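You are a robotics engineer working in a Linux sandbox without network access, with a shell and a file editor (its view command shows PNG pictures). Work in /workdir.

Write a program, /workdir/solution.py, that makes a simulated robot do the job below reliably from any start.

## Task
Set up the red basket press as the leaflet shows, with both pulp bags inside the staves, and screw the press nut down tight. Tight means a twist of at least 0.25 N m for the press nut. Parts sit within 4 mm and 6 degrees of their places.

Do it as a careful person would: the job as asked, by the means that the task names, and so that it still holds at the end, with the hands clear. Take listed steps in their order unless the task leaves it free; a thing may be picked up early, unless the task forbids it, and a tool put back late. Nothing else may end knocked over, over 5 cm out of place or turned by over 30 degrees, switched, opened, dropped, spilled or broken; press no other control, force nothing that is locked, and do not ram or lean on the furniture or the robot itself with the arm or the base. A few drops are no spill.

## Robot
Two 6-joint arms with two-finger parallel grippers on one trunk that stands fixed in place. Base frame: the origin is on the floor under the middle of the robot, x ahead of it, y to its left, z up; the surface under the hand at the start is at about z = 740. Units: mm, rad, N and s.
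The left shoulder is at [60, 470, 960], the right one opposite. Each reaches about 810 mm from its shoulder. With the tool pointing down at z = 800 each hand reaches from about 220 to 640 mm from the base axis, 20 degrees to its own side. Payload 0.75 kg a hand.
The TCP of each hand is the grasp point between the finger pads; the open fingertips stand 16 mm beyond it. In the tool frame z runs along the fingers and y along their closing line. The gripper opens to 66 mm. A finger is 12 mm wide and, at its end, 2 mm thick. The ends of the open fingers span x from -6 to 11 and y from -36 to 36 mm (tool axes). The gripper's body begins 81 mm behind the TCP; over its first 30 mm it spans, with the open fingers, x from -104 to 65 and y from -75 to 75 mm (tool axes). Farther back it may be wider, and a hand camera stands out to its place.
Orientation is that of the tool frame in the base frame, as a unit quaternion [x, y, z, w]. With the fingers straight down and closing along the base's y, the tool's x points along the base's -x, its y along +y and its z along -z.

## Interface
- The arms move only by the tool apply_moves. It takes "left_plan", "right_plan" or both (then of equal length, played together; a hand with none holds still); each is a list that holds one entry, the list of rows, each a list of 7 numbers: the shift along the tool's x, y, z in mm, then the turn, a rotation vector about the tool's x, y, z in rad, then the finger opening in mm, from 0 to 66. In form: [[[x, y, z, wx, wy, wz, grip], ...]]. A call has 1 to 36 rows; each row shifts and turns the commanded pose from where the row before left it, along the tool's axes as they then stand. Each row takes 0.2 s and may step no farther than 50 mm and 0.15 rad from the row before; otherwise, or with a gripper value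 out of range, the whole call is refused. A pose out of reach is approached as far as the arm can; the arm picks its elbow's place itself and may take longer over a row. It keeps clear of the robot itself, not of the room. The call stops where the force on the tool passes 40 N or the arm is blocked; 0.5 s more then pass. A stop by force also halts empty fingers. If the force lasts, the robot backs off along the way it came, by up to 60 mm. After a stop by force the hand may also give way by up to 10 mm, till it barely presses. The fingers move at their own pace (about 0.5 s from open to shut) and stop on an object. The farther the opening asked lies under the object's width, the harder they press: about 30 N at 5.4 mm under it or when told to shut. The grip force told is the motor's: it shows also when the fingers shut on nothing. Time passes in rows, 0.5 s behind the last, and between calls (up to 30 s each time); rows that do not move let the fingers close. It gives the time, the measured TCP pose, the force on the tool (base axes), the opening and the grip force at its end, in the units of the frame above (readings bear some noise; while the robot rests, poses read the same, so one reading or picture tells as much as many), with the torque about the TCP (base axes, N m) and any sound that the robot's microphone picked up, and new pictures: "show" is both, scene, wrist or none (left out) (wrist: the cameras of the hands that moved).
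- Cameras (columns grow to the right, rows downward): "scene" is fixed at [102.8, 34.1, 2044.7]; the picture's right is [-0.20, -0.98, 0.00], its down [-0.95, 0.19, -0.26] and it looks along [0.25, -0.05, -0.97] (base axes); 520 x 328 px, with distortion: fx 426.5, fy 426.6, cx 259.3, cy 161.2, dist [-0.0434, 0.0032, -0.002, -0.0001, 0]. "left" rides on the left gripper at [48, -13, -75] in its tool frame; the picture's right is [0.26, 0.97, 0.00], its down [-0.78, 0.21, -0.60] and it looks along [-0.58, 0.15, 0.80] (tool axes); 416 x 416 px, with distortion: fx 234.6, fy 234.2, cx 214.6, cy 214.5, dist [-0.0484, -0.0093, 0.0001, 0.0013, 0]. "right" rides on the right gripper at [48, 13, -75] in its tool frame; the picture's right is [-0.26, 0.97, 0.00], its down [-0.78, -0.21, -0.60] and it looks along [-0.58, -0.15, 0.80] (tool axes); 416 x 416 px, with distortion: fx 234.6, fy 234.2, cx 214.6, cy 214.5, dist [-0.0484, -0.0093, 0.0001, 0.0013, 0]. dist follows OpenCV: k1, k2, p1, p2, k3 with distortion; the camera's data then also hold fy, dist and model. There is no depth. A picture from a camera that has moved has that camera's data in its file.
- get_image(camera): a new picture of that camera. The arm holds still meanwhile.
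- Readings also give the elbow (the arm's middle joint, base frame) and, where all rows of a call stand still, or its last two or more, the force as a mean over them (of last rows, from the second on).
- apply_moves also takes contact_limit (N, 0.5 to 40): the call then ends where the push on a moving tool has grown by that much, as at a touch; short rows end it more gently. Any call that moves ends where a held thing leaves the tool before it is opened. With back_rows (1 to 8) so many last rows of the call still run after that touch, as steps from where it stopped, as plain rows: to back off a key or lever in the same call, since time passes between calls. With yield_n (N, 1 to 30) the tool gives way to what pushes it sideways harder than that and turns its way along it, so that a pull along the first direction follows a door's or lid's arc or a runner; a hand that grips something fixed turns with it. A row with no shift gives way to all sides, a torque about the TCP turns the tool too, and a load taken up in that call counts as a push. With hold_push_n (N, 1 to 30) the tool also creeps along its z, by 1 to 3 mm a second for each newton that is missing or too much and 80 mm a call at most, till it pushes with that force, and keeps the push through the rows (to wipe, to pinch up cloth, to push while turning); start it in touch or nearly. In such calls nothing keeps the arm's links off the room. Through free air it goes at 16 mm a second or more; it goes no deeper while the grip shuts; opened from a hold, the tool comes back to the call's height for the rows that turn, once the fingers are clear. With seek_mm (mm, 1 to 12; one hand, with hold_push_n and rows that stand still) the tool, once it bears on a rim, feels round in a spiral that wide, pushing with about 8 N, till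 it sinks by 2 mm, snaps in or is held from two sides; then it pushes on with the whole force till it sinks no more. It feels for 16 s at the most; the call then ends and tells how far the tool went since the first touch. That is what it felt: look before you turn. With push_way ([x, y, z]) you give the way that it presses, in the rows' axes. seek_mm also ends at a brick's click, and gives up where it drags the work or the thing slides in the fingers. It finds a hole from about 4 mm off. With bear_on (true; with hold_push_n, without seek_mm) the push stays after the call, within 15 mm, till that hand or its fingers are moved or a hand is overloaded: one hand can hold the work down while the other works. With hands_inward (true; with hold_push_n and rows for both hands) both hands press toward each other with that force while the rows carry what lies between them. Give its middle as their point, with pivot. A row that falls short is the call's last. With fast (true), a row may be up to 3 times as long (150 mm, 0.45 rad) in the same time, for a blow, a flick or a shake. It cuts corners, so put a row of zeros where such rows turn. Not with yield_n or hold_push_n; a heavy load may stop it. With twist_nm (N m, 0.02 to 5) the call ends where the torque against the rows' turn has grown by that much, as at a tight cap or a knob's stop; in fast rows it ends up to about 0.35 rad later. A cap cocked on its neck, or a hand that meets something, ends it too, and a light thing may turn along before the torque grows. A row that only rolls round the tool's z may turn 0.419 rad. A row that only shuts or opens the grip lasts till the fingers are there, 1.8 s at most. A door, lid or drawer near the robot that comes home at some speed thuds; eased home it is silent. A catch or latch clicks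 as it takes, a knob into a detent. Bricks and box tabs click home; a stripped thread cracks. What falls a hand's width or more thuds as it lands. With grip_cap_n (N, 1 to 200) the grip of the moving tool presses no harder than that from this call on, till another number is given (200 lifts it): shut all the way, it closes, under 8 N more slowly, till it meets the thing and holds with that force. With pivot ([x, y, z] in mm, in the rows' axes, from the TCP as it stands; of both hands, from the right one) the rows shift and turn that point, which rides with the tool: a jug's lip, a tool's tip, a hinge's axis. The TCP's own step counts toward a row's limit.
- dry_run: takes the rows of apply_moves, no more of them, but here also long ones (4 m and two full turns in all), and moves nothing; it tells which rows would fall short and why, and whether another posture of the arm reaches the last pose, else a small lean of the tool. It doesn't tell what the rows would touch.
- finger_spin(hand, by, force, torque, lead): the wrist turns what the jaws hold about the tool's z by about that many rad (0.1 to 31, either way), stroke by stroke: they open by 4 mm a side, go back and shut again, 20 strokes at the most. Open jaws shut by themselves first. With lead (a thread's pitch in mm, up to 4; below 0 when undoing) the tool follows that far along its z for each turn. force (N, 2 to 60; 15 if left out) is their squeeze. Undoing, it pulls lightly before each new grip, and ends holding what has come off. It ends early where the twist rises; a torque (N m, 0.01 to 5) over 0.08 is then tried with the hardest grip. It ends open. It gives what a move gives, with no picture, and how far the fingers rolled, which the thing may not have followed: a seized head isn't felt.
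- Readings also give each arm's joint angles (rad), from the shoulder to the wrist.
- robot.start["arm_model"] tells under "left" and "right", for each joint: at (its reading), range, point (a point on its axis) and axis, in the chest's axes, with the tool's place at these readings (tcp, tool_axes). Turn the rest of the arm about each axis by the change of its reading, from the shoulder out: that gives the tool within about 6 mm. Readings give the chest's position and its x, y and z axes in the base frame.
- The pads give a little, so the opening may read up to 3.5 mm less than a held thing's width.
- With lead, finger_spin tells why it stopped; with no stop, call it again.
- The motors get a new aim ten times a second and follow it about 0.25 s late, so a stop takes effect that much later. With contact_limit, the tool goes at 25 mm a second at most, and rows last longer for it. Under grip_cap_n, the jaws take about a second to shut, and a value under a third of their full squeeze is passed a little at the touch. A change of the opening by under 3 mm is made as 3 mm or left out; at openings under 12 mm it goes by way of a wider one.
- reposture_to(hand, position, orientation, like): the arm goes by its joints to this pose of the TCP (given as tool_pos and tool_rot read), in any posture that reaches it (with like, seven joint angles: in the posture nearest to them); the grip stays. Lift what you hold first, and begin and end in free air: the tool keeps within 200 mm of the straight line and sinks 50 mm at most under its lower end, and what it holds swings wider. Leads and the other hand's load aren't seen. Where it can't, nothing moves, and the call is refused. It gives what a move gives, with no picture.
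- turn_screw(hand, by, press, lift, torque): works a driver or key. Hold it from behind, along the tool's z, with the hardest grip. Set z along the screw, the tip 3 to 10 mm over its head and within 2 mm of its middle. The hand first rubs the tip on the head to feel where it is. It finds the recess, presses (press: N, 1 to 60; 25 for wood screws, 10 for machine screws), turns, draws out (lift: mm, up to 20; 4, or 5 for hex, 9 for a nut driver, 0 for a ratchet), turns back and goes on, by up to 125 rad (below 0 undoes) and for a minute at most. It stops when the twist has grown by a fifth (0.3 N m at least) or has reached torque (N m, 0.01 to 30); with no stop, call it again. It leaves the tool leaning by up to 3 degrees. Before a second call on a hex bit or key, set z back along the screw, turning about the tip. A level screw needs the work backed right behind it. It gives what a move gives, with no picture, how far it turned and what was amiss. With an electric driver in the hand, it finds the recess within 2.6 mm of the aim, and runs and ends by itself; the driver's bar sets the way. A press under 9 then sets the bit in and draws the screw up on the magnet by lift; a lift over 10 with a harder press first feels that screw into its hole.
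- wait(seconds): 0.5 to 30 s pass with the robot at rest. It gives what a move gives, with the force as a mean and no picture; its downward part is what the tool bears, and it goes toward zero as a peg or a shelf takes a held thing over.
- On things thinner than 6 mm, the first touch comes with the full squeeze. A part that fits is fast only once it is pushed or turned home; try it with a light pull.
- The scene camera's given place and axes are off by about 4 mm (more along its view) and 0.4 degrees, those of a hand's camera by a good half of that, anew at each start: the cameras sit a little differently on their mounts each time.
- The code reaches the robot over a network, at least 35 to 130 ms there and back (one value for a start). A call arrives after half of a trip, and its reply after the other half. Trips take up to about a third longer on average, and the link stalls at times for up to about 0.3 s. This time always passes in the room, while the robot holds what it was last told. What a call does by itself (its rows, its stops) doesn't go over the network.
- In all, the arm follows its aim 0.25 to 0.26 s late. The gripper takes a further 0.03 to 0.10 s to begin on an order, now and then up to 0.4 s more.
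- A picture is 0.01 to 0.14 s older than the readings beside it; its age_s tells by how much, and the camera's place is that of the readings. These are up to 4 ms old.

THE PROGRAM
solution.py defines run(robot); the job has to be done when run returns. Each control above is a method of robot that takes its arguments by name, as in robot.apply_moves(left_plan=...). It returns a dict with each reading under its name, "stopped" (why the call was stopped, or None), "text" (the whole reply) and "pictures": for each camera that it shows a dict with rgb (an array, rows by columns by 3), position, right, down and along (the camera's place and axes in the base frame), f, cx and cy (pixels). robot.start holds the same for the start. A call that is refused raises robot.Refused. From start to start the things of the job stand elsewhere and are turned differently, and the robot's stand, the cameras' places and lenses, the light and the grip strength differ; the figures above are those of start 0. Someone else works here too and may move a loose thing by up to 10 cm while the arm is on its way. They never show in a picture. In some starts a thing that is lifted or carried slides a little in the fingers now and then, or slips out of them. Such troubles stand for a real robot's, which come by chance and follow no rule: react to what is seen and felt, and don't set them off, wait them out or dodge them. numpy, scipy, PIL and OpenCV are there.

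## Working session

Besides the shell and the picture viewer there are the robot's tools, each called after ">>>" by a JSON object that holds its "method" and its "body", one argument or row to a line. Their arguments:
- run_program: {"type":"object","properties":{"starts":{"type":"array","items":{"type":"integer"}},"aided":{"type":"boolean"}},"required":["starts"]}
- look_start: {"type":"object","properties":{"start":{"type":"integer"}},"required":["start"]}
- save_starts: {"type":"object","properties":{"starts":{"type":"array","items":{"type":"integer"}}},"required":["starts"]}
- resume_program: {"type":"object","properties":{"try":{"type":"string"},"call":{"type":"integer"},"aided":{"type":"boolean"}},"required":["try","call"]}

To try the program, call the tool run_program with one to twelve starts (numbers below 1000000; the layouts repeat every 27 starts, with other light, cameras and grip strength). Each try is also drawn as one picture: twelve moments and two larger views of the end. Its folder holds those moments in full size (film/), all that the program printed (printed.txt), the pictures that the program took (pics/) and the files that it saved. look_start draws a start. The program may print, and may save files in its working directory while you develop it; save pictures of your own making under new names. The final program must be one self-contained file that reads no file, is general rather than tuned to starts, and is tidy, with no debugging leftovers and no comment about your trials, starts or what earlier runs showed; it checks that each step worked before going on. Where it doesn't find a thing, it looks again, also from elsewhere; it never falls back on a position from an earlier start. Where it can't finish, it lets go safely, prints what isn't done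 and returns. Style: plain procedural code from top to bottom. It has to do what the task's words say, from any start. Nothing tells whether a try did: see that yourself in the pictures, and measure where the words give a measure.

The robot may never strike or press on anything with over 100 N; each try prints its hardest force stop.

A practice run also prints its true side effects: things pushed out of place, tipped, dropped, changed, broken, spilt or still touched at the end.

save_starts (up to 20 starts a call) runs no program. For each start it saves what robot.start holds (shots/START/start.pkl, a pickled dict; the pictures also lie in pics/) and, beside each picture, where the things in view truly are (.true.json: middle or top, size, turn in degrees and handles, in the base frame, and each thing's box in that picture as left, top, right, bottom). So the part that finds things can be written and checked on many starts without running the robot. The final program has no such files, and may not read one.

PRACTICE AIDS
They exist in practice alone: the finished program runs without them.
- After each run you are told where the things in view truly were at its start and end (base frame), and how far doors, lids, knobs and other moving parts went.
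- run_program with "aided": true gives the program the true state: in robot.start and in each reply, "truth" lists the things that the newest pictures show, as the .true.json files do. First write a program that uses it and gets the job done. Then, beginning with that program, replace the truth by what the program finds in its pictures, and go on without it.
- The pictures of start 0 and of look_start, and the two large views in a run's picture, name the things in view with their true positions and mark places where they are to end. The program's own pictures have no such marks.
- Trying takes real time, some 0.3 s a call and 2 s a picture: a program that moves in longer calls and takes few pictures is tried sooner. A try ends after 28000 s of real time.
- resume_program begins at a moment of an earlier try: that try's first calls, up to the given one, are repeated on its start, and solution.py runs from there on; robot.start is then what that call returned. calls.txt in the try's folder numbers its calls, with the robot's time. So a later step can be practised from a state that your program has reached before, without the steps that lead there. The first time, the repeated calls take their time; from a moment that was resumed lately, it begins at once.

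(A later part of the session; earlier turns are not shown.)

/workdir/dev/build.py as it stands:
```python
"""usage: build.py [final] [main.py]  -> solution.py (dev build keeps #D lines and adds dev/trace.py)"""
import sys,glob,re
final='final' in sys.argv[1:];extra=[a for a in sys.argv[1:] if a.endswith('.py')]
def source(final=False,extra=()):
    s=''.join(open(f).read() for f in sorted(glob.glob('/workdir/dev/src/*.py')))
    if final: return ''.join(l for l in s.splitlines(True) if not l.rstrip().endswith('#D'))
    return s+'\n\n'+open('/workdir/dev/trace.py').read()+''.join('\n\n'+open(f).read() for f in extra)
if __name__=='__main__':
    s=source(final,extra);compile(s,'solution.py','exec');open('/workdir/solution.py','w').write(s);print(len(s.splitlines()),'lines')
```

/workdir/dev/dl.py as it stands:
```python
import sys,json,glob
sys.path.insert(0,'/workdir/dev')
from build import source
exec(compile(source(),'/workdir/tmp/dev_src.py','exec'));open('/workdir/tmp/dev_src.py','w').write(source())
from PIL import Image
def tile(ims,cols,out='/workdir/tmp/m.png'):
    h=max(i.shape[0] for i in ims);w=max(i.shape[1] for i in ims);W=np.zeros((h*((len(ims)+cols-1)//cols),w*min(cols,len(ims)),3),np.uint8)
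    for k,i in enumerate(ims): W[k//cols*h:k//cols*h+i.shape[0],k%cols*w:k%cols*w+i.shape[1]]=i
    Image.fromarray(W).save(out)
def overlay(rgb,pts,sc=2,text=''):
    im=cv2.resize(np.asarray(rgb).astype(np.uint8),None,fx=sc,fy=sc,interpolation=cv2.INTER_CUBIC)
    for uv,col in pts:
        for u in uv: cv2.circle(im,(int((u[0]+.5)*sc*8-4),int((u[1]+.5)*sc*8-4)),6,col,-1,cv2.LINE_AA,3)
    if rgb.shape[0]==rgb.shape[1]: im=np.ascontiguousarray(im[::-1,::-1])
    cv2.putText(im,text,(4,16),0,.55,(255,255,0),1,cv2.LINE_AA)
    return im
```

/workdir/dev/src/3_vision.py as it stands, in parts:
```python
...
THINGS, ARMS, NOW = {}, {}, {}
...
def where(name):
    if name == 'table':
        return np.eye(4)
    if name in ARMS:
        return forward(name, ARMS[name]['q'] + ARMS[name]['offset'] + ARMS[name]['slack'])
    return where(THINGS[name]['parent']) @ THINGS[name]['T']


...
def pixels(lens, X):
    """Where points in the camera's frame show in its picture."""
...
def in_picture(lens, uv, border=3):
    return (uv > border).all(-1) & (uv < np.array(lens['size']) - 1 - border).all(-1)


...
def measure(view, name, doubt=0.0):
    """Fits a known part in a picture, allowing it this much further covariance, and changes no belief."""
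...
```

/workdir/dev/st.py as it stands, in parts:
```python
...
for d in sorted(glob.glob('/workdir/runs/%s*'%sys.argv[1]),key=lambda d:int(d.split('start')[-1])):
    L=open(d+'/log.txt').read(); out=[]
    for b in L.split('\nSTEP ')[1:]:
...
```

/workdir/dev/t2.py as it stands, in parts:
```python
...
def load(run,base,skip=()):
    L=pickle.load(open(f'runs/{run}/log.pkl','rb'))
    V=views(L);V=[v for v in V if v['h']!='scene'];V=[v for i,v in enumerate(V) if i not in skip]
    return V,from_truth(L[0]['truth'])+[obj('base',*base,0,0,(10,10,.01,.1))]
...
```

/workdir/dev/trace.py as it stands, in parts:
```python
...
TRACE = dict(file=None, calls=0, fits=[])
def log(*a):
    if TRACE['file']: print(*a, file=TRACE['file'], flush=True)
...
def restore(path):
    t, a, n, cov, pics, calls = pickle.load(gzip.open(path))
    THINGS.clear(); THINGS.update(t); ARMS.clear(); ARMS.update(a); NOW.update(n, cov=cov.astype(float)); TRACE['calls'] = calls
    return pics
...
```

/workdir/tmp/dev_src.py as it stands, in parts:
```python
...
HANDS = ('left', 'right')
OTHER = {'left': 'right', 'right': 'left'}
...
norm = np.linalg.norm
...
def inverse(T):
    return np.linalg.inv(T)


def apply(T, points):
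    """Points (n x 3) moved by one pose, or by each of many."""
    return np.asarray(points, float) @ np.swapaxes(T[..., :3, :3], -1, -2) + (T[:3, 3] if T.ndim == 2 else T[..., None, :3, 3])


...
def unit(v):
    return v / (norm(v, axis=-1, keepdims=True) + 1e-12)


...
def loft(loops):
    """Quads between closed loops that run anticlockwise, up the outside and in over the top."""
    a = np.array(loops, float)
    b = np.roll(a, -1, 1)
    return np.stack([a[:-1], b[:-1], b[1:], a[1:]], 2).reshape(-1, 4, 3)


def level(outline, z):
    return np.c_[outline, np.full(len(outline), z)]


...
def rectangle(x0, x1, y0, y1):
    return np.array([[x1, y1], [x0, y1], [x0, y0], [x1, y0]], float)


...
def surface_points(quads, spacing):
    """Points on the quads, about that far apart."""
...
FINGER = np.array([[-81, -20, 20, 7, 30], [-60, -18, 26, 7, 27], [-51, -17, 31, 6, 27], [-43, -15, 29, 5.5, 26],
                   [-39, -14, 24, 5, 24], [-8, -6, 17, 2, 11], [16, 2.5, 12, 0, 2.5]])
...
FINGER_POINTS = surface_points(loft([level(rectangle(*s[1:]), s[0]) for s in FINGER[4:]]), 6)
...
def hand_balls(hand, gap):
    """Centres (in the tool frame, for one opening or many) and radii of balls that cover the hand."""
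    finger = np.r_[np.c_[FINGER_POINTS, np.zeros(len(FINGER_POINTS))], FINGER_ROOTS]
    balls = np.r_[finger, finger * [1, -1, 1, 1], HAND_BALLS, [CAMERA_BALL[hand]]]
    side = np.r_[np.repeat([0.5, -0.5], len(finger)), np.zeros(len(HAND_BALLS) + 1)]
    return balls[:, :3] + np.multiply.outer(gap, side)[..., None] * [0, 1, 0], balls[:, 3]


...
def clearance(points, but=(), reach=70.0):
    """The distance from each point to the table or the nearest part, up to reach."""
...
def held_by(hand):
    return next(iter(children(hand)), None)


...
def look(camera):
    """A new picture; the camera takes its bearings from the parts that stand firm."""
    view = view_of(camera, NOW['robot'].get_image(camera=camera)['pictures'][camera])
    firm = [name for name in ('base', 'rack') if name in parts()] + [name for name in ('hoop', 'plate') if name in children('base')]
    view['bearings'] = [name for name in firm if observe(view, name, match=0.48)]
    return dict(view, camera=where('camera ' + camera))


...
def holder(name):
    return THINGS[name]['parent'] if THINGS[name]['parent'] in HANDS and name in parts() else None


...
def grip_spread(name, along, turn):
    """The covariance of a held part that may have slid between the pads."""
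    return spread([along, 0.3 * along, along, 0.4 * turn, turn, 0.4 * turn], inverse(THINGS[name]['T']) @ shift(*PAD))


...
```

```bash
cd /workdir; export OMP_NUM_THREADS=1 OPENBLAS_NUM_THREADS=1; cat >> dev/dl.py <<'E'
def picture_at(run,call):
    """restores the state in which picture #call was taken, and gives its view"""
    d=glob.glob('/workdir/runs/'+run)[0]
    if d not in LOGS: LOGS[d]=pickle.load(open(d+'/calls.pkl','rb'))
    calls=[c for c,n,k,r in LOGS[d][0] if n=='get_image']
    files=[f for f in sorted(glob.glob(d+'/pics/*.png'),key=lambda f:int(f.split('/')[-1].split('_')[0])) if not f.split('/')[-1].startswith('000_')][-len(calls):]
    (cam,p),=restore(d+'/ck/pic%04d.gz'%call).items()
    p['rgb']=np.array(Image.open(files[calls.index(call)]).convert('RGB'))
    class R:
        def get_image(s,camera): return dict(pictures={cam:p})
    NOW['robot']=R(); return look(cam)
LOGS={}
def show_edges(view,w=150,sc=4,text=''):
    s,found,res,x=TRACE['edges']; uv=s['uv']; m=(uv.min(0)+uv.max(0))/2; off=np.clip(m-w/2,0,np.array(view['size'])-w).astype(int)
    rgb=view['rgb'][off[1]:off[1]+w,off[0]:off[0]+w]; rgb=255*(rgb/max(np.percentile(rgb,99),1)).clip(0,1)**0.8
    return overlay(rgb,[((uv-off)[found>.5],(0,255,0)),((uv-off)[found<=.5],(255,0,255))],sc,text)
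E
cat > dev/v2.py <<'E'
exec(open('/workdir/dev/dl.py').read())
ims=[]
for run,call,name in [('031_start14',528,'stave 0'),('031_start14',265,'stave 10'),('031_start3',249,'stave 10'),('031_start0',507,'stave 9'),('031_start3',539,'stave 0'),('031_start0',601,'stave 9')]:
    v=picture_at(run,call); f=measure(v,name,grip_spread(name,1,.03) if holder(name) else 0.)
    ims.append(show_edges(v,200,3,'%s %d m%.2f'%(run[4:],call,f['match'])))
tile(ims,3)
E
python dev/v2.py
```

```text
(no output)
```

View /workdir/tmp/m.png

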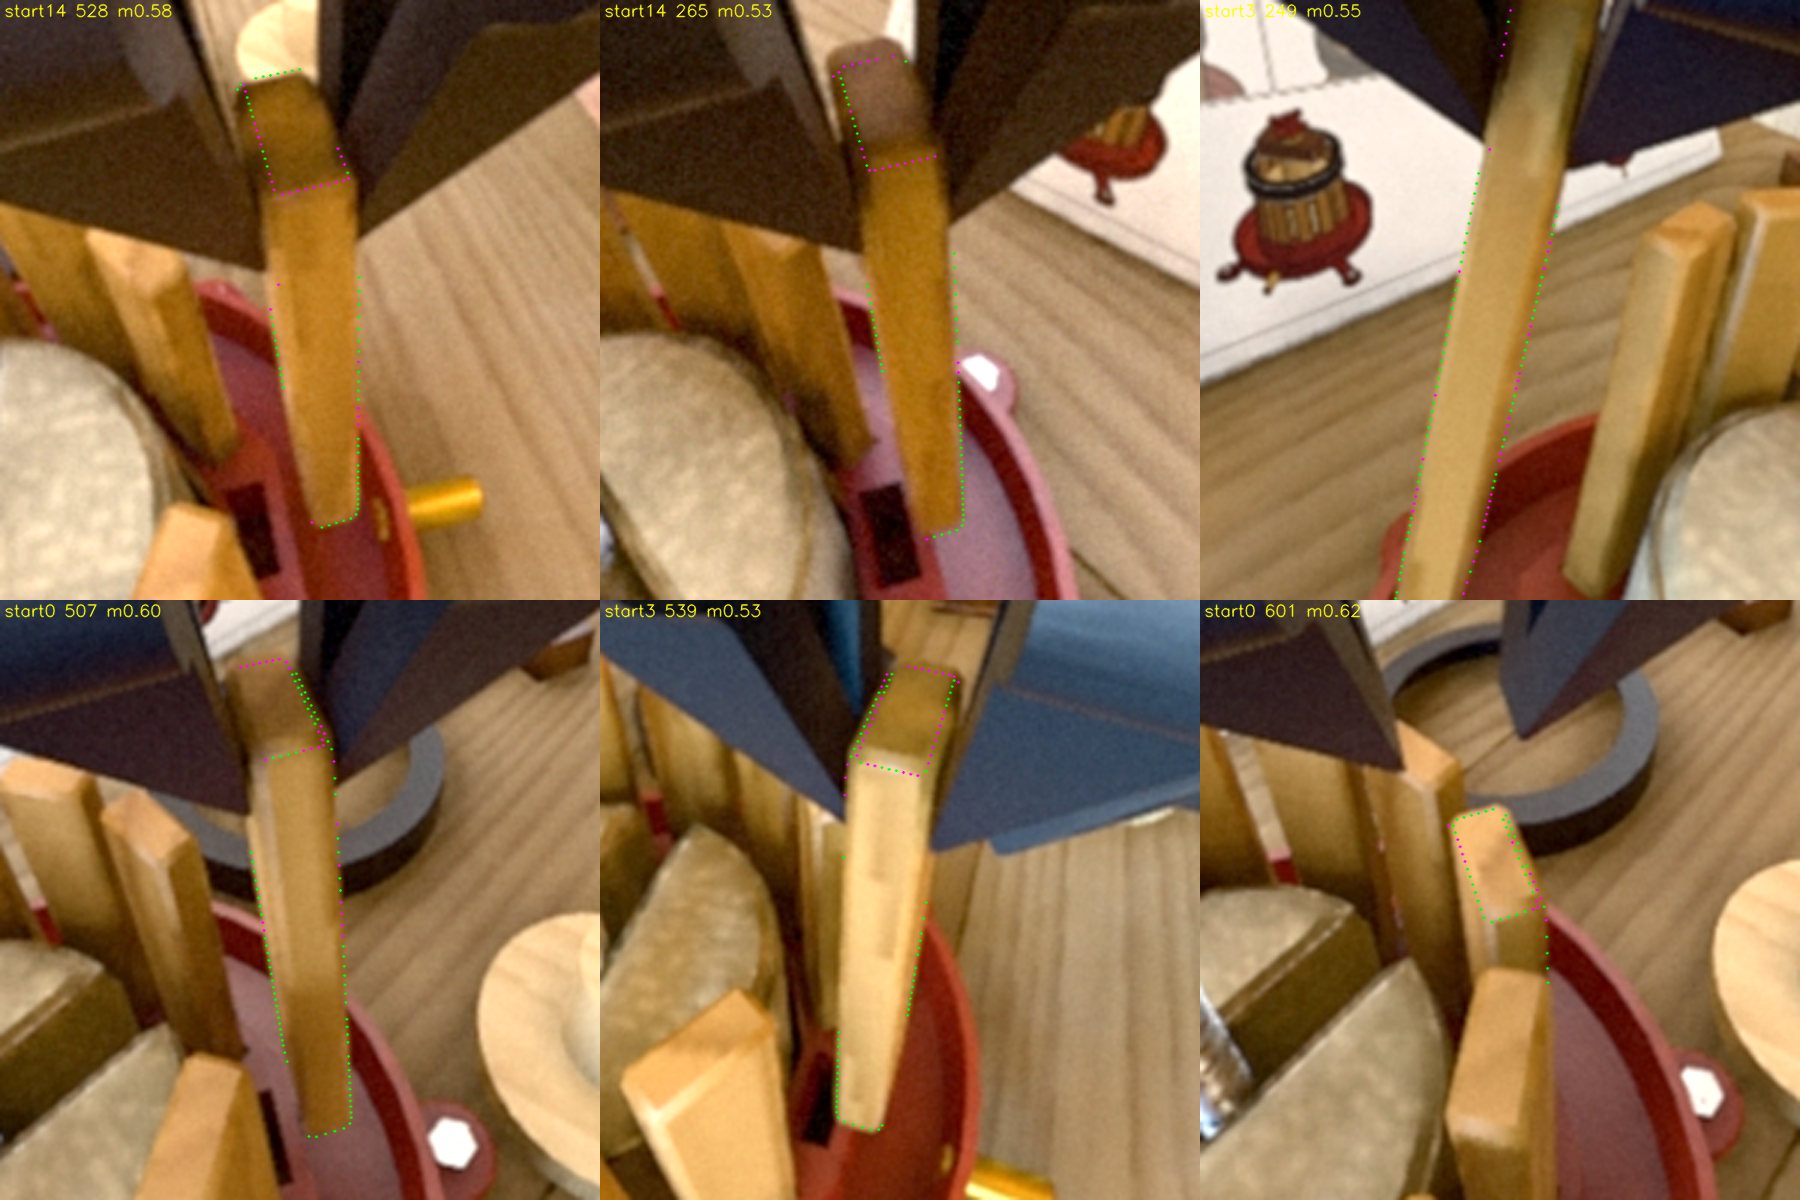

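```bash
cd /workdir; export OMP_NUM_THREADS=1 OPENBLAS_NUM_THREADS=1; cat > dev/v3.py <<'E'
exec(open('/workdir/dev/dl.py').read())
def report(tag,hand):
    T=where(hand); gap=ARMS[hand]['gap']
    c,r=hand_balls(hand,gap); d=clearance(apply(T,c),[held_by(hand),'table'])-r; k=d.argmin()
    pts=surface_points(loft([level(rectangle(*s[1:]), s[0]) for s in FINGER]),2)+[0,gap/2,0]; pts=np.r_[pts,pts*[1,-1,1]]
    e=clearance(apply(T,pts),[held_by(hand),'table']); j=e.argmin()
    print(tag,'balls %.1f at'%d[k],c[k],'exact %.1f at'%e[j],pts[j],'spindle top in tool',apply(inverse(T)@where('base'),[0,0,190]),'F',NOW.get('F'))
for run,calls in (('031_start14',[62,67,72]),('031_start3',[None])):
    L=open('/workdir/runs/'+run+'/log.txt').read()
    import re
    b=L.split('STEP the near')[1].split('STEP')[0]
    print(re.findall('PLAN.*',b)[:2])
    for c in re.findall(r'picture #(\d+)',b):
        v=picture_at(run,int(c))
        h=[h for h in HANDS if held_by(h)]
        if h and norm(where(h[0])[:2,3]-where('base')[:2,3])<70: report(c,h[0])
    for f in sorted(glob.glob('/workdir/runs/'+run+'/ck/mishap00*')):
        restore(f); report(f[-13:],[h for h in HANDS if held_by(h)][0])
print(len(FINGER_POINTS))
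E
python dev/v3.py; sed -n '/STEP the near/,/STEP stave 1 /p' runs/031_start3/log.txt | sed 's/  */ /g; s/\[ /[/g; s/ \]/]/g' | grep -E 'move#(6[6-9]|7[0-6]) |==' | cut -c1-120
```

```text
['PLAN #52 bag 1 right pick cost 7.0 t15 z60 w35', 'PLAN #60 bag 1 right held cost 7.3 t16 z58 w36']
62 balls 3.4 at [ -6.   -35.25 -48.  ] exact 1.9 at [-15.29 -44.39 -44.14] spindle top in tool [-20.97 -49.98 -43.78] F None
67 balls 6.5 at [ -6.   -35.25 -48.  ] exact 7.2 at [-12.77 -40.25 -34.23] spindle top in tool [-27.83 -41.07 -38.73] F None
72 balls 5.9 at [ -7.78 -23.16 -14.89] exact 5.7 at [ -6.   -23.85  -8.  ] spindle top in tool [-32.67 -24.03 -58.14] F None
mishap0063.gz balls 2.2 at [ -6.   -35.25 -48.  ] exact 0.6 at [-15.86 -44.68 -46.43] spindle top in tool [-19.56 -50.07 -45.68] F None
['PLAN #53 bag 1 left pick cost 5.8 t20 z55 w36', 'PLAN #63 bag 1 left held cost 6.5 t20 z56 w36']
66 balls 6.3 at [ -6.    35.45 -48.  ] exact 6.4 at [-10.92  37.45 -27.08] spindle top in tool [-29.85  39.65 -43.49] F None
71 balls 3.8 at [-1.14 22.68  5.71] exact 3.4 at [-2.36 25.66  2.29] spindle top in tool [-33.32  24.92 -52.48] F None
80 balls 6.0 at [-12.22  39.41 -32.11] exact 5.8 at [-13.08  40.8  -35.42] spindle top in tool [-23.37  45.11 -31.66] F None
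85 balls 6.2 at [-10.44  36.52 -25.22] exact 6.2 at [-11.23  37.8  -28.27] spindle top in tool [-24.47  41.33 -29.95] F None
90 balls 6.3 at [-10.44  36.52 -25.22] exact 6.3 at [-10.   35.8 -23.5] spindle top in tool [-28.37  39.92 -38.58] F None
95 balls 3.5 at [ 1.29 22.01 12.57] exact 3.3 at [-0.33 23.63  8.  ] spindle top in tool [-34.51  25.35 -52.84] F None
108 balls 3.7 at [ 1.29 22.01 12.57] exact 3.5 at [-0.33 23.63  8.  ] spindle top in tool [-32.02  26.02 -49.5 ] F None
118 balls 3.7 at [-1.14 22.68  5.71] exact 3.5 at [-0.33 23.63  8.  ] spindle top in tool [-32.14  25.82 -51.02] F None
mishap0076.gz balls 3.7 at [ 1.29 22.01 12.57] exact 3.5 at [-0.33 23.63  8.  ] spindle top in tool [-36.18  23.78 -58.51] F None
mishap0081.gz balls 6.1 at [-12.22  39.41 -32.11] exact 5.8 at [-13.08  40.8  -35.42] spindle top in tool [-23.41  45.41 -31.89] F None
mishap0086.gz balls 6.6 at [-10.44  36.52 -25.22] exact 6.5 at [-11.23  37.8  -28.27] spindle top in tool [-24.86  41.16 -30.07] F None
119
 move#67 left 2 lag [-0.7 6.7 -2.9 -1.5 -7.4 5.3] at [445.3 9.2 871.4] F [-7.6 7.7 0.3] gap 36.9 
 move#68 left 7 lag [-3. 13.8 -2.2 5.9 9.1 -0.5] at [446.2 9.3 866.1] F [-0.9 1.5 2.8] gap 36.9 
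 move#69 left 7 lag [-3.2 20.1 -1.9 -5.9 1.3 12.2] at [444.9 9.2 867.4] F [-3. 6.2 5.1] gap 36.9 
 move#70 left 7 lag [-7. 22.9 10.4 -10.5 -19.4 11.6] at [445.7 9.3 869.2] F [-8.8 13.3 7.4] gap 36.6 
== sighted [-1. -2.5 36.7 -0.3 -0.2 -0.6] sd [0.3 0.44 0.44 0.23 0.27 0.33]
 move#72 left 7 lag [-14.4 34.9 5.3 -1.5 -20.9 13.7] at [446.4 8.9 867.4] F [-9.1 15. 17.4] gap 36.6 
 move#73 left 7 lag [-17.9 42.1 12. -9.7 -33.7 19.5] at [446.5 9.2 867.1] F [-12.2 19.1 19.] gap 36.6 
 move#74 left 7 lag [-24.1 46.2 9.1 -2.1 -32.3 14.1] at [447. 9.1 865.] F [-12. 20.2 20.7] gap 36.6 
 move#75 left 7 lag [-27.3 46. 11.3 -5.9 -33.2 17.3] at [447.2 9. 863.] F [-16. 24.5 21.8] gap 36.6 
== poised [-3.2 -2.3 30.6 -0. 0.1 0.4] sd [0.54 0.59 0.59 0.24 0.28 0.34]
 move#76 left 5 lag [-27.9 54.9 26. -7.3 -60.8 18.8] at [446.7 9.3 862.5] F [-1.6 1.6 0.7] gap 36.6 STOP stopped in row 
== sighted [-1.7 -0.9 35.2 1. -0.2 0.8] sd [0.3 0.44 0.44 0.22 0.27 0.33]
== poised [0. -2.1 30.5 -0.2 -0.2 0.] sd [0.56 0.61 0.61 0.24 0.28 0.34]
== pushed [-0.3 -1.8 30.4 0. -0.1 0.1] sd [0.58 0.62 0.62 0.24 0.28 0.34]
== stirred [-2.3 -1.3 28.8 0.4 0.3 0.2] sd [0.61 0.65 0.65 0.24 0.29 0.34]
== pushed [-2.4 -1. 28.6 0.6 0.3 0.2] sd [0.62 0.65 0.65 0.24 0.29 0.34]
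== stirred [-1.8 -1.6 22.4 0.1 0.2 0.2] sd [0.64 0.67 0.67 0.24 0.29 0.34]
== pushed [-2.1 -1.5 22.4 0.2 0.2 0.2] sd [0.65 0.67 0.67 0.24 0.29 0.34]
== sighted [-1.7 -1.3 39. 0.6 -0. 0.5] sd [0.32 0.44 0.46 0.23 0.28 0.3]
== poised [1.1 -2.9 20.5 -0.4 -0.1 0.2] sd [0.51 0.56 0.58 0.24 0.29 0.3]
== pushed [1.1 -2.8 20.3 -0.3 -0.2 0.3] sd [0.51 0.57 0.58 0.24 0.29 0.3]
== pushed [0.1 -2.5 19.7 -0.3 0. 0.3] sd [0.53 0.58 0.59 0.24 0.29 0.3]
== sighted [-2.1 -1.4 37.3 0.4 -0.1 0.2] sd [0.37 0.45 0.5 0.23 0.32 0.31]
== poised [-2.5 -2.3 25.6 -0.2 -0.1 0.5] sd [0.5 0.54 0.58 0.24 0.33 0.31]
== pushed [-2.8 -2.1 23.2 0. 0.1 0.5] sd [0.55 0.58 0.61 0.24 0.33 0.31]
== stirred [-2.7 -2.1 22.8 0. -0. 0.4] sd [0.56 0.58 0.62 0.24 0.33 0.31]
== pushed [-2.9 -2.1 22.7 0. 0.1 0.5] sd [0.57 0.59 0.62 0.24 0.34 0.31]
== stirred [-2.8 -2.1 17.4 -0. 0. 0.2] sd [0.59 0.61 0.64 0.24 0.34 0.32]
== down [-2.9 -2.1 8.4 0.1 0.1 0.4] sd [0.64 0.65 0.67 0.25 0.34 0.32]
== seated [-1.2 0.2 -1.5 0.5 0.3 -0.4] sd [0.65 0.98 0.88 0.5 0.55 0.44]
```

```bash
cd /workdir; export OMP_NUM_THREADS=1 OPENBLAS_NUM_THREADS=1; cat > dev/v4.py <<'E'
exec(open('/workdir/dev/dl.py').read())
import re
C=[]
for run in ('031_start0','031_start3','031_start14'):
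    d='/workdir/runs/'+run
    for f in sorted(glob.glob(d+'/ck/pic*.gz'))[12:]:
        (cam,p),=restore(f).items()
        if cam=='scene': continue
        o=OTHER[cam]; X=apply(inverse(where('camera '+cam))@where(o),[[0,0,-45],[0,0,0],[0,0,-90]]); uv=pixels(p|dict(size=(416,416)),X)
        if (X[:,2]>30).all() and in_picture(dict(size=(416,416)),uv,10).all() and norm(X[0])<330:
            eye=apply(inverse(where(o)),where('camera '+cam)[:3,3])-[0,0,-45]
            C.append((run,int(f[-7:-3]),cam,norm(eye),unit(eye),uv[0]))
for c in C: print(c[0],c[1],c[2],round(c[3]),c[4],c[5].round())
E
python dev/v4.py | awk '{gsub(/[][]/,""); if ($6>0.55||$6<-0.55) print}' | head -40
```

```text
031_start0 126 right 198 -0.24 -0.77  0.59 237. 248.
031_start0 138 right 192 -0.33 -0.77  0.55 219. 234.
031_start0 175 left 206 -0.35  0.6   0.72  61. 273.
031_start0 180 left 198 -0.27  0.61  0.74  70. 291.
031_start0 190 left 199 -0.26  0.61  0.75  70. 291.
031_start0 200 left 201 -0.37  0.66  0.65  81. 253.
031_start0 516 left 187  0.63 -0.77 -0.03 133. 246.
031_start0 544 left 168  0.81 -0.56  0.15 157. 283.
031_start0 546 left 201  0.73 -0.68  0.05 109. 246.
031_start0 559 left 190  0.77 -0.56  0.29 140. 313.
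031_start0 574 left 166  0.7  -0.67  0.26 176. 291.
031_start0 589 left 167  0.82 -0.56  0.14 120. 256.
031_start0 619 left 174  0.72 -0.61  0.33  62. 247.
031_start0 673 left 176  0.72 -0.6   0.34 143. 309.
031_start0 675 left 187  0.77 -0.56  0.3  228. 282.
031_start0 688 left 201  0.75 -0.64  0.16  90. 255.
031_start0 690 left 208  0.75 -0.64  0.2  121. 326.
031_start0 704 left 198  0.75 -0.64  0.19 194. 290.
031_start0 717 left 174  0.71 -0.71  0.03  82. 208.
031_start0 730 left 159  0.63 -0.76  0.14  91. 235.
031_start0 732 left 172  0.74 -0.63  0.22 156. 272.
031_start0 745 left 196  0.71 -0.7   0.12 132. 239.
031_start0 775 left 200  0.7  -0.65  0.29 142. 330.
031_start3 217 left 178 -0.45  0.63  0.64  97. 272.
031_start3 222 left 176 -0.34  0.66  0.67 124. 287.
031_start3 238 left 203 -0.1 -0.7  0.7 214. 204.
031_start3 492 right 187  0.39 -0.84  0.38 274. 286.
031_start3 505 left 199 0.01 0.91 0.41 135. 199.
031_start3 539 left 202 0.11 0.96 0.24 119. 210.
031_start3 543 left 203 0.12 0.97 0.23 126. 209.
031_start3 547 left 203 0.12 0.97 0.23 126. 208.
031_start3 551 left 201 0.11 0.97 0.23 124. 205.
031_start3 555 left 203 0.1  0.97 0.22 125. 203.
031_start14 180 left 186 -0.45  0.57  0.68  82. 226.
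031_start14 223 left 182 0.1  0.96 0.28 176. 289.
031_start14 234 left 168 0.07 0.94 0.33  97. 273.
031_start14 236 left 183 -0.05  0.95  0.3  148. 226.
031_start14 248 left 301 -0.03  0.91  0.42  57. 181.
031_start14 335 left 199 -0.04  0.99 -0.09  94. 210.
031_start14 337 left 196 -0.03  0.98 -0.17 140. 220.
```

```bash
cd /workdir; wc -l dev/src/*; cat dev/src/1_geometry.py dev/src/2_models.py
```

```text
  146 dev/src/1_geometry.py
  213 dev/src/2_models.py
  371 dev/src/3_vision.py
  132 dev/src/4_search.py
  345 dev/src/5_motion.py
   87 dev/src/6_survey.py
  207 dev/src/7_grips.py
  293 dev/src/8_handling.py
  112 dev/src/9_run.py
 1906 total
"""Sets up the basket press: bags, staves, hoop, plate, block, washer and nut.

Every part has a mesh. The meshes are fitted to the edges in the pictures, and one Kalman filter keeps
the poses of the parts together with the errors of the arms and of the cameras. Grips and paths are
chosen against that model, and each step is checked by sight or touch before the next one begins.
Units: mm, rad, N. Poses are 4 x 4 matrices; twists are (shift, turn) in the moving frame.
"""
import cv2
import numpy as np
from scipy.linalg import block_diag
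from scipy.sparse.csgraph import dijkstra
from scipy.spatial.distance import cdist
from scipy.spatial.transform import Rotation

PI = np.pi
DEG = PI / 180
TABLE = 740.0
HANDS = ('left', 'right')
OTHER = {'left': 'right', 'right': 'left'}
RANDOM = np.random.default_rng(0)
norm = np.linalg.norm


class Trouble(Exception):
    """A step did not go as it should."""


def require(condition, complaint):
    if not condition:
        raise Trouble(complaint)


# ---------------------------------------------------------------- poses

def shift(x=0.0, y=0.0, z=0.0):
    p = np.stack(np.broadcast_arrays(x, y, z), -1)
    T = np.tile(np.eye(4), p.shape[:-1] + (1, 1))
    T[..., :3, 3] = p
    return T


def spin(axis, angle):
    """A turn about 'x', 'y' or 'z'."""
    i, j = {'x': (1, 2), 'y': (2, 0), 'z': (0, 1)}[axis]
    T = np.tile(np.eye(4), np.shape(angle) + (1, 1))
    T[..., i, i] = T[..., j, j] = np.cos(angle)
    T[..., j, i] = np.sin(angle)
    T[..., i, j] = -np.sin(angle)
    return T


def pose(rotation, position):
    T = np.eye(4)
    T[:3, :3], T[:3, 3] = rotation, position
    return T


def inverse(T):
    return np.linalg.inv(T)


def apply(T, points):
    """Points (n x 3) moved by one pose, or by each of many."""
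    return np.asarray(points, float) @ np.swapaxes(T[..., :3, :3], -1, -2) + (T[:3, 3] if T.ndim == 2 else T[..., None, :3, 3])


def from_twist(v):
    return pose(Rotation.from_rotvec(v[3:]).as_matrix(), v[:3])


def to_twist(T):
    return np.r_[T[:3, 3], Rotation.from_matrix(T[:3, :3]).as_rotvec()]


def adjoint(T):
    R = T[:3, :3]
    return np.block([[R, np.cross(T[:3, 3], R.T).T], [np.zeros((3, 3)), R]])


def unit(v):
    return v / (norm(v, axis=-1, keepdims=True) + 1e-12)


def yaw_of(T):
    return np.arctan2(T[1, 0], T[0, 0])


def wrap(angle, period=2 * PI):
    return (angle + period / 2) % period - period / 2


def pointing(heading, tilt):
    """The tool pointing down, its fingers leaning by tilt toward heading and closing across it."""
    return spin('z', heading) @ spin('y', PI - np.asarray(tilt))


def combinations(*values):
    return [a.ravel() for a in np.meshgrid(*values, indexing='ij')]


# ---------------------------------------------------------------- the arms

SHOULDER = {'left': np.array([60.0, 470, 960]), 'right': np.array([60.0, -470, 960])}
AXES = 'zyyzyz'
LINKS = np.array([[0, 0, 0], [59.55, 0, 300], [0, 0, 200], [0, 0, 100], [0, 0, 104.75], [0, 0, 95.0]])
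UPPER_ARM, FOREARM, WRIST = np.hypot(59.55, 300), 300.0, 199.75
CROOK = np.arctan2(59.55, 300)
LOWEST = np.array([-2.9, -1.5, CROOK + 0.2, -2.6, 0.2, -2.93])
HIGHEST = np.array([2.9, 1.205, 2.75, 2.6, 2.1, 2.93])


def link_poses(hand, q):
    """The frames of the six joints and of the TCP."""
    T, frames = shift(*SHOULDER[hand]), []
    for j in range(6):
        frames.append(T @ spin(AXES[j], q[..., j]))
        T = frames[-1] @ shift(*LINKS[j])
    return frames + [T]


def forward(hand, q):
    return link_poses(hand, q)[-1]


def jacobian(hand, q):
    """The TCP's twist for a turn of each joint."""
    frames = link_poses(hand, q)
    back = inverse(frames[-1])
    return np.stack([adjoint(back @ F)[:, 3 + 'xyz'.index(a)] for F, a in zip(frames, AXES)], 1)


def solve_joints(hand, T):
    """Joint angles for TCP poses, with the wrist bent downward; out of reach the elbow is straight."""
    w = T[..., :3, 3] - WRIST * T[..., :3, 2] - SHOULDER[hand]
    waist = np.arctan2(w[..., 1], w[..., 0])
    bend = np.arccos(np.clip(((w * w).sum(-1) - UPPER_ARM ** 2 - FOREARM ** 2) / (2 * UPPER_ARM * FOREARM), -1, 1))
    shoulder = (np.arctan2(np.hypot(w[..., 0], w[..., 1]), w[..., 2]) - CROOK
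                - np.arctan2(FOREARM * np.sin(bend), UPPER_ARM + FOREARM * np.cos(bend)))
    M = spin('y', -shoulder - bend - CROOK) @ spin('z', -waist) @ T
    return np.stack([waist, shoulder, bend + CROOK, np.arctan2(M[..., 1, 2], M[..., 0, 2]),
                     np.arccos(np.clip(M[..., 2, 2], -1, 1)), np.arctan2(M[..., 2, 1], -M[..., 2, 0])], -1)


def joint_room(q):
    """How far the joints stay inside their usable ranges."""
    return np.minimum(q - LOWEST, HIGHEST - q).min(-1)


# ---------------------------------------------------------------- meshes

def loft(loops):
    """Quads between closed loops that run anticlockwise, up the outside and in over the top."""
    a = np.array(loops, float)
    b = np.roll(a, -1, 1)
    return np.stack([a[:-1], b[:-1], b[1:], a[1:]], 2).reshape(-1, 4, 3)


def level(outline, z):
    return np.c_[outline, np.full(len(outline), z)]


def circle(r, n, phase=0.0):
    a = np.arange(n) * 2 * PI / n + phase
    return r * np.c_[np.cos(a), np.sin(a)]


def rectangle(x0, x1, y0, y1):
    return np.array([[x1, y1], [x0, y1], [x0, y0], [x1, y0]], float)


def lathe(profile, n=32, phase=0.0):
    return loft([level(circle(r, n, phase), z) for r, z in profile])


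def prism(outline, z0, z1):
    middle = outline * 0 + outline.mean(0)
    return loft([level(middle, z0), level(outline, z0), level(outline, z1), level(middle, z1)])


def box(x0, x1, y0, y1, z0, z1):
    return prism(rectangle(x0, x1, y0, y1), z0, z1)


def around(quads, n):
    return np.concatenate([apply(spin('z', 2 * PI * i / n), quads) for i in range(n)])


def normals(quads):
    return unit(np.cross(quads[:, 2] - quads[:, 0], quads[:, 3] - quads[:, 1]))


def mesh(*pieces):
    """Faces and edges from pieces: (quads, colours of tops and sides, how far their edges are trusted)."""
    quads = np.concatenate([p[0] for p in pieces])
    colours = np.concatenate([np.tile(np.array(p[1], float), (len(p[0]), 1, 1)) for p in pieces])
    colour = colours[:, 1] + (colours[:, 0] - colours[:, 1]) * np.maximum(normals(quads)[:, 2:], 0)
    trust = np.concatenate([np.full(len(p[0]), p[2]) for p in pieces])
    shared = {}
    for face, corners in enumerate(np.round(quads + 1e-4, 2)):
        for k in range(4):
            a, b = tuple(corners[k]), tuple(corners[(k + 1) % 4])
            if a != b:
                shared.setdefault((min(a, b), max(a, b)), []).append(face)
    ends = np.array(list(shared))
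    faces = np.array([(f[0], f[-1]) for f in shared.values()])
    sides = normals(quads)[faces]
    flat = np.where(faces[:, 0] == faces[:, 1], 0, (sides[:, 0] * sides[:, 1]).sum(1))
    keep = (flat < 0.9999) & (trust[faces].max(1) > 0)
    return dict(quads=quads, colour=colour, ends=ends[keep], sides=sides[keep], sharp=flat[keep] < 0.75,
                trust=trust[faces].max(1)[keep])


def merged(placed):
    """One mesh from (mesh, pose) pairs."""
    moved = [dict(m, quads=apply(T, m['quads']), ends=apply(T, m['ends']), sides=m['sides'] @ T[:3, :3].T) for m, T in placed]
    return {key: np.concatenate([m[key] for m in moved]) for key in moved[0]}


def slab(x0, x1, y0, y1, z0, z1, inner=-1e3, outer=1e3, lean=0.0):
    """A solid for clearance checks: a box, cut to the ring between two radii and leant about y."""
    return np.array([x0, y0, z0]), np.array([x1, y1, z1]), inner, outer, lean


def ring(inner, outer, z0, z1):
    return slab(-1e3, 1e3, -1e3, 1e3, z0, z1, inner or -1e3, outer)


def surface_points(quads, spacing):
    """Points on the quads, about that far apart."""
    points = []
    for a, b, c, d in quads:
        u, v = combinations(*[np.linspace(0, 1, int(max(norm(p - q), norm(r - s)) / spacing * 1.5) + 2)
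                              for p, q, r, s in ((a, b, d, c), (a, d, b, c))])
        points.append(np.c_[(1 - u) * (1 - v), u * (1 - v), u * v, (1 - u) * v] @ np.array([a, b, c, d]))
    points = np.concatenate(points)
    points = points[np.argsort(-norm(points - points.mean(0), axis=1))]
    return points[np.unique(np.round(points / spacing), axis=0, return_index=True)[1]]


# ---------------------------------------------------------------- the parts of the press

WOOD, BLACK = (150, 118, 85), (38, 38, 45)
RED, DULL_RED, BRIGHT_RED = ((165, 90, 82), (84, 19, 12)), ((108, 55, 51),) * 2, ((175, 88, 76), (115, 45, 30))
OAK, PINE, WALNUT = ((222, 156, 92), (134, 81, 22)), ((240, 190, 133), (175, 130, 78)), ((81, 48, 27), (61, 30, 7))
IRON, BRASS, STEEL = ((86, 80, 78), (38, 25, 16)), ((252, 178, 55), (152, 100, 27)), ((200, 188, 178),) * 2
CLOTH, VARNISH = ((245, 218, 172), (195, 170, 140)), ((130, 88, 68), (66, 36, 9))
PAPER, HOLE, SEAM = ((232, 215, 199),) * 2, ((48, 13, 9),) * 2, ((165, 130, 90),) * 2
FLOOR, RIM, SOCKET_RADIUS, SPINDLE_TOP = 30.0, 56.0, 56.3, 190.0
STAVE_LENGTH, BAG_HEIGHT, LEAFLET_LEAN = 110.0, 70.0, 0.497
RACK_SLOTS = shift(*combinations(66 * np.arange(-1.5, 2), 50.0 * np.arange(-1, 2), [8.0]))


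def base_mesh():
    corner, t = 1 / np.cos(PI / 12), np.tan(PI / 12)
    cell = np.array([[65.6, 65.6 * t], [47.8, 47.8 * t], [47.8, -47.8 * t], [65.6, -65.6 * t]])
    socket = rectangle(SOCKET_RADIUS - 5.45, SOCKET_RADIUS + 5.45, -11, 11)
    return mesh((lathe([(96.2, 28.5), (96.2, 46)], 48), RED, 0.15), (lathe([(96.2, 46), (92.7, 46)], 48), RED, 0.6),
                (lathe([(92.7, 46), (92.7, 23.5)], 48), RED, 0.15), (lathe([(92.7, 23.5), (0, 23.5)], 48), DULL_RED, 0),
                (lathe([(65.6 * corner, 23.5), (65.6 * corner, RIM)], 12, PI / 12), RED, 0.15),
                (lathe([(47.8 * corner, RIM), (47.8 * corner, 23.5)], 12, PI / 12), RED, 0),
                (around(loft([level(cell, RIM), level(socket, RIM)]), 12), RED, 1),
                (around(loft([level(socket, RIM), level(socket, FLOOR)]), 12), HOLE, 0),
                (box(-4.4, 4.4, -47.8, 47.8, FLOOR, 42), RED, 0),
                (lathe([(5.7, 42), (5.7, SPINDLE_TOP), (0, SPINDLE_TOP)], 24), STEEL, 0.3),
                (around(lathe([(6, 4), (6, 7), (0, 7)], 6) + [117, 0, 0], 3), STEEL, 0.1),
                (around(lathe([(14, 0), (14, 4), (0, 4)], 8) + [117, 0, 0], 3), DULL_RED, 0))


def bag_mesh():
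    a = np.linspace(-1, 1, 17) * np.arccos(8.5 / 45.4)
    outline = 45.4 * np.c_[np.cos(a), np.sin(a)] - [26.7, 0]
    foot = [(0, 0), (0.8, 0), (0.95, 2.5), (0.95, 4.5), (1, 12)]
    loops = [level(outline * size + [26.7, 0], z) for size, z in foot + [(size, BAG_HEIGHT - z) for size, z in foot[::-1]]]
    return mesh(*[(loft(loops[a:b + 1]), colours, 0.5) for a, b, colours in
                  ((0, 2, CLOTH), (2, 3, SEAM), (3, 6, CLOTH), (6, 7, SEAM), (7, 9, CLOTH))])


def stave_mesh():
    def outline(x, y, bevel):
        half = np.array([[x, y - bevel], [x - bevel, y], [bevel - x, y], [-x, y - bevel]])
        return np.r_[half, -half]
    end, full = outline(4, 9.5, 0.3), outline(5, 10.5, 1)
    return mesh((loft([level(0 * end, 0), level(end, 0), level(full, 1.5), level(full, STAVE_LENGTH - 1.5),
                       level(end, STAVE_LENGTH), level(0 * end, STAVE_LENGTH)]), OAK, 1))


def bore(r, height, colours=HOLE):
    return lathe([(r, height), (r, 0)], 24), colours, 1


def nut_mesh():
    ball = lathe([(6.8 * np.sin(t), -6.8 * np.cos(t)) for t in np.linspace(0, PI, 7)], 12) + [23.5, 0, 0]
    neck = apply(spin('y', PI / 2), lathe([(5, 13), (5, 23.5)], 10))
    return mesh((lathe([(6.5, 0), (14, 0), (14, 22), (6.5, 22)], 24), BRIGHT_RED, 1), bore(6.5, 22),
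                (around(np.concatenate([ball, neck]) + [0, 0, 13.7], 4), BRIGHT_RED, 1))


# For each kind: its mesh, its solids and the turn about z that leaves it the same (0: any).
KINDS = {
    'base': (base_mesh(), [ring(0, 96, 0, FLOOR), ring(92, 96, 0, 46), ring(47.5, 67, 0, RIM), ring(0, 6, 0, SPINDLE_TOP),
                           slab(-4.5, 4.5, -48, 48, 0, 42), ring(0, 131, 0, 9), slab(-120, -90, -6, 6, 20, 40)], 2 * PI),
    'bag': (bag_mesh(), [slab(8.2, 46, -46, 46, 0, BAG_HEIGHT, outer=45.2)], 2 * PI),
    'stave': (stave_mesh(), [slab(-5, 5, -10.5, 10.5, 0, STAVE_LENGTH)], PI),
    'hoop': (mesh((lathe([(68, 0), (68, 22), (53.6, 22), (53.6, 19)], 48), IRON, 1),
                  (lathe([(53.6, 19), (64, 19), (64, 0), (68, 0)], 48), IRON, 0)),
             [ring(64, 68, 0, 22), ring(53.6, 68, 19, 22)], 0),
    'plate': (mesh((lathe([(6.7, 0), (45, 0), (45, 14), (20, 14), (20, 50), (6.7, 50)], 36), PINE, 1), bore(6.7, 50, WALNUT)),
              [ring(0, 45, 0, 14), ring(0, 20, 0, 50)], 0),
    'block': (mesh((box(-18, 18, -44, 44, 0, 24), VARNISH, 1), (lathe([(6.8, 24.05), (0, 24.05)], 20), HOLE, 1)),
              [slab(-18, 18, -44, 44, 0, 24)], PI),
    'washer': (mesh((lathe([(6.5, 0), (17, 0), (17, 6), (6.5, 6)]), BRASS, 1), bore(6.5, 6, WALNUT)),
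               [ring(0, 17, 0, 6)], 0),
    'stand': (mesh((box(-20, 20, -20, 20, 0, 6), WALNUT, 1), (lathe([(9, 6), (9, 16), (0, 16)], 12), WALNUT, 0)),
              [ring(0, 28, 0, 6), ring(0, 9, 0, 16)], PI / 2),
    'nut': (nut_mesh(), [ring(0, 14, 0, 22), slab(-31, 31, -6, 6, 7, 20.5, inner=19), slab(-6, 6, -31, 31, 7, 20.5, inner=19)], PI / 2),
    'rack': (mesh((box(-114.5, 114.5, -77.5, 77.5, 0, 8), WALNUT, 0.2),
                  *[(box(x - 15.5, x + 15.5, -77.5, 77.5, 8, 30), WALNUT, 0.2) for x in 66 * np.arange(-1.5, 2)]),
             [slab(-115, 115, -78, 78, 0, 30)], PI),
    'leaflet': (mesh((apply(spin('y', LEAFLET_LEAN), box(0, 2, -210, 210, 0, 304)), PAPER, 0.3)),
                [slab(0, 6, -212, 212, 0, 306, lean=LEAFLET_LEAN), slab(0, 185, -212, 212, 0, 4)], 2 * PI),
}
KINDS = {kind: dict(zip(('mesh', 'solids', 'period'), entry)) for kind, entry in KINDS.items()}
for entry in KINDS.values():
    corners = entry['mesh']['quads'].reshape(-1, 3)
    entry['middle'] = (corners.min(0) + corners.max(0)) / 2
    entry['radius'] = norm(corners - entry['middle'], axis=1).max()
    low, high = corners.min(0), corners.max(0)
    entry['marks'] = np.c_[tuple(combinations(*np.c_[low, high][:2] * 0.7, [0, 6, min(high[2], 45)]))]


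# ---------------------------------------------------------------- the shape of the hands

# Cross-sections of a finger: z, x from, x to, and y from, y to beyond half the opening.
FINGER = np.array([[-81, -20, 20, 7, 30], [-60, -18, 26, 7, 27], [-51, -17, 31, 6, 27], [-43, -15, 29, 5.5, 26],
                   [-39, -14, 24, 5, 24], [-8, -6, 17, 2, 11], [16, 2.5, 12, 0, 2.5]])
PAD = np.array([5.0, 0, 7])
FINGER_POINTS = surface_points(loft([level(rectangle(*s[1:]), s[0]) for s in FINGER[4:]]), 6)
FINGER_ROOTS = np.array([[x, 17, z, 12] for x, z in ((-6, -48), (6, -48), (19, -50), (-8, -70), (10, -70))])
HAND_BALLS = np.array([[x, y, -97, 19] for x in (-14, 8) for y in np.linspace(-58, 58, 6)]
                      + [[-50, 0, -110, 20], [-80, -9, -112, 26], [-80, 9, -112, 26], [0, 0, -135, 38], [0, 0, -170, 34],
                         [0, 0, -200, 34], [30, 0, -100, 14]], float)
CAMERA_BALL = {'left': [53, -14, -83, 17], 'right': [53, 14, -83, 17]}


def hand_balls(hand, gap):
    """Centres (in the tool frame, for one opening or many) and radii of balls that cover the hand."""
    finger = np.r_[np.c_[FINGER_POINTS, np.zeros(len(FINGER_POINTS))], FINGER_ROOTS]
    balls = np.r_[finger, finger * [1, -1, 1, 1], HAND_BALLS, [CAMERA_BALL[hand]]]
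    side = np.r_[np.repeat([0.5, -0.5], len(finger)), np.zeros(len(HAND_BALLS) + 1)]
    return balls[:, :3] + np.multiply.outer(gap, side)[..., None] * [0, 1, 0], balls[:, 3]


def hand_quads(gap):
    """What a hand hides from a camera, a little oversize."""
    sections = FINGER + [0, -1.2, 1.2, -1.2, 1.2] + np.r_[np.zeros((6, 5)), [[1.5, 0, 0, 0, 0]]]
    fingers = [loft([level(rectangle(x0, x1, *sorted((side * (gap / 2 + y0), side * (gap / 2 + y1)))), z)
                     for z, x0, x1, y0, y1 in sections]) for side in (1, -1)]
    return np.concatenate(fingers + [box(-32, 26, -75, 75, -113, -82), box(-104, -32, -24, 24, -135, -88),
                                     box(-30, 30, -35, 35, -215, -113), box(26, 66, -28, 28, -110, -84)])
```

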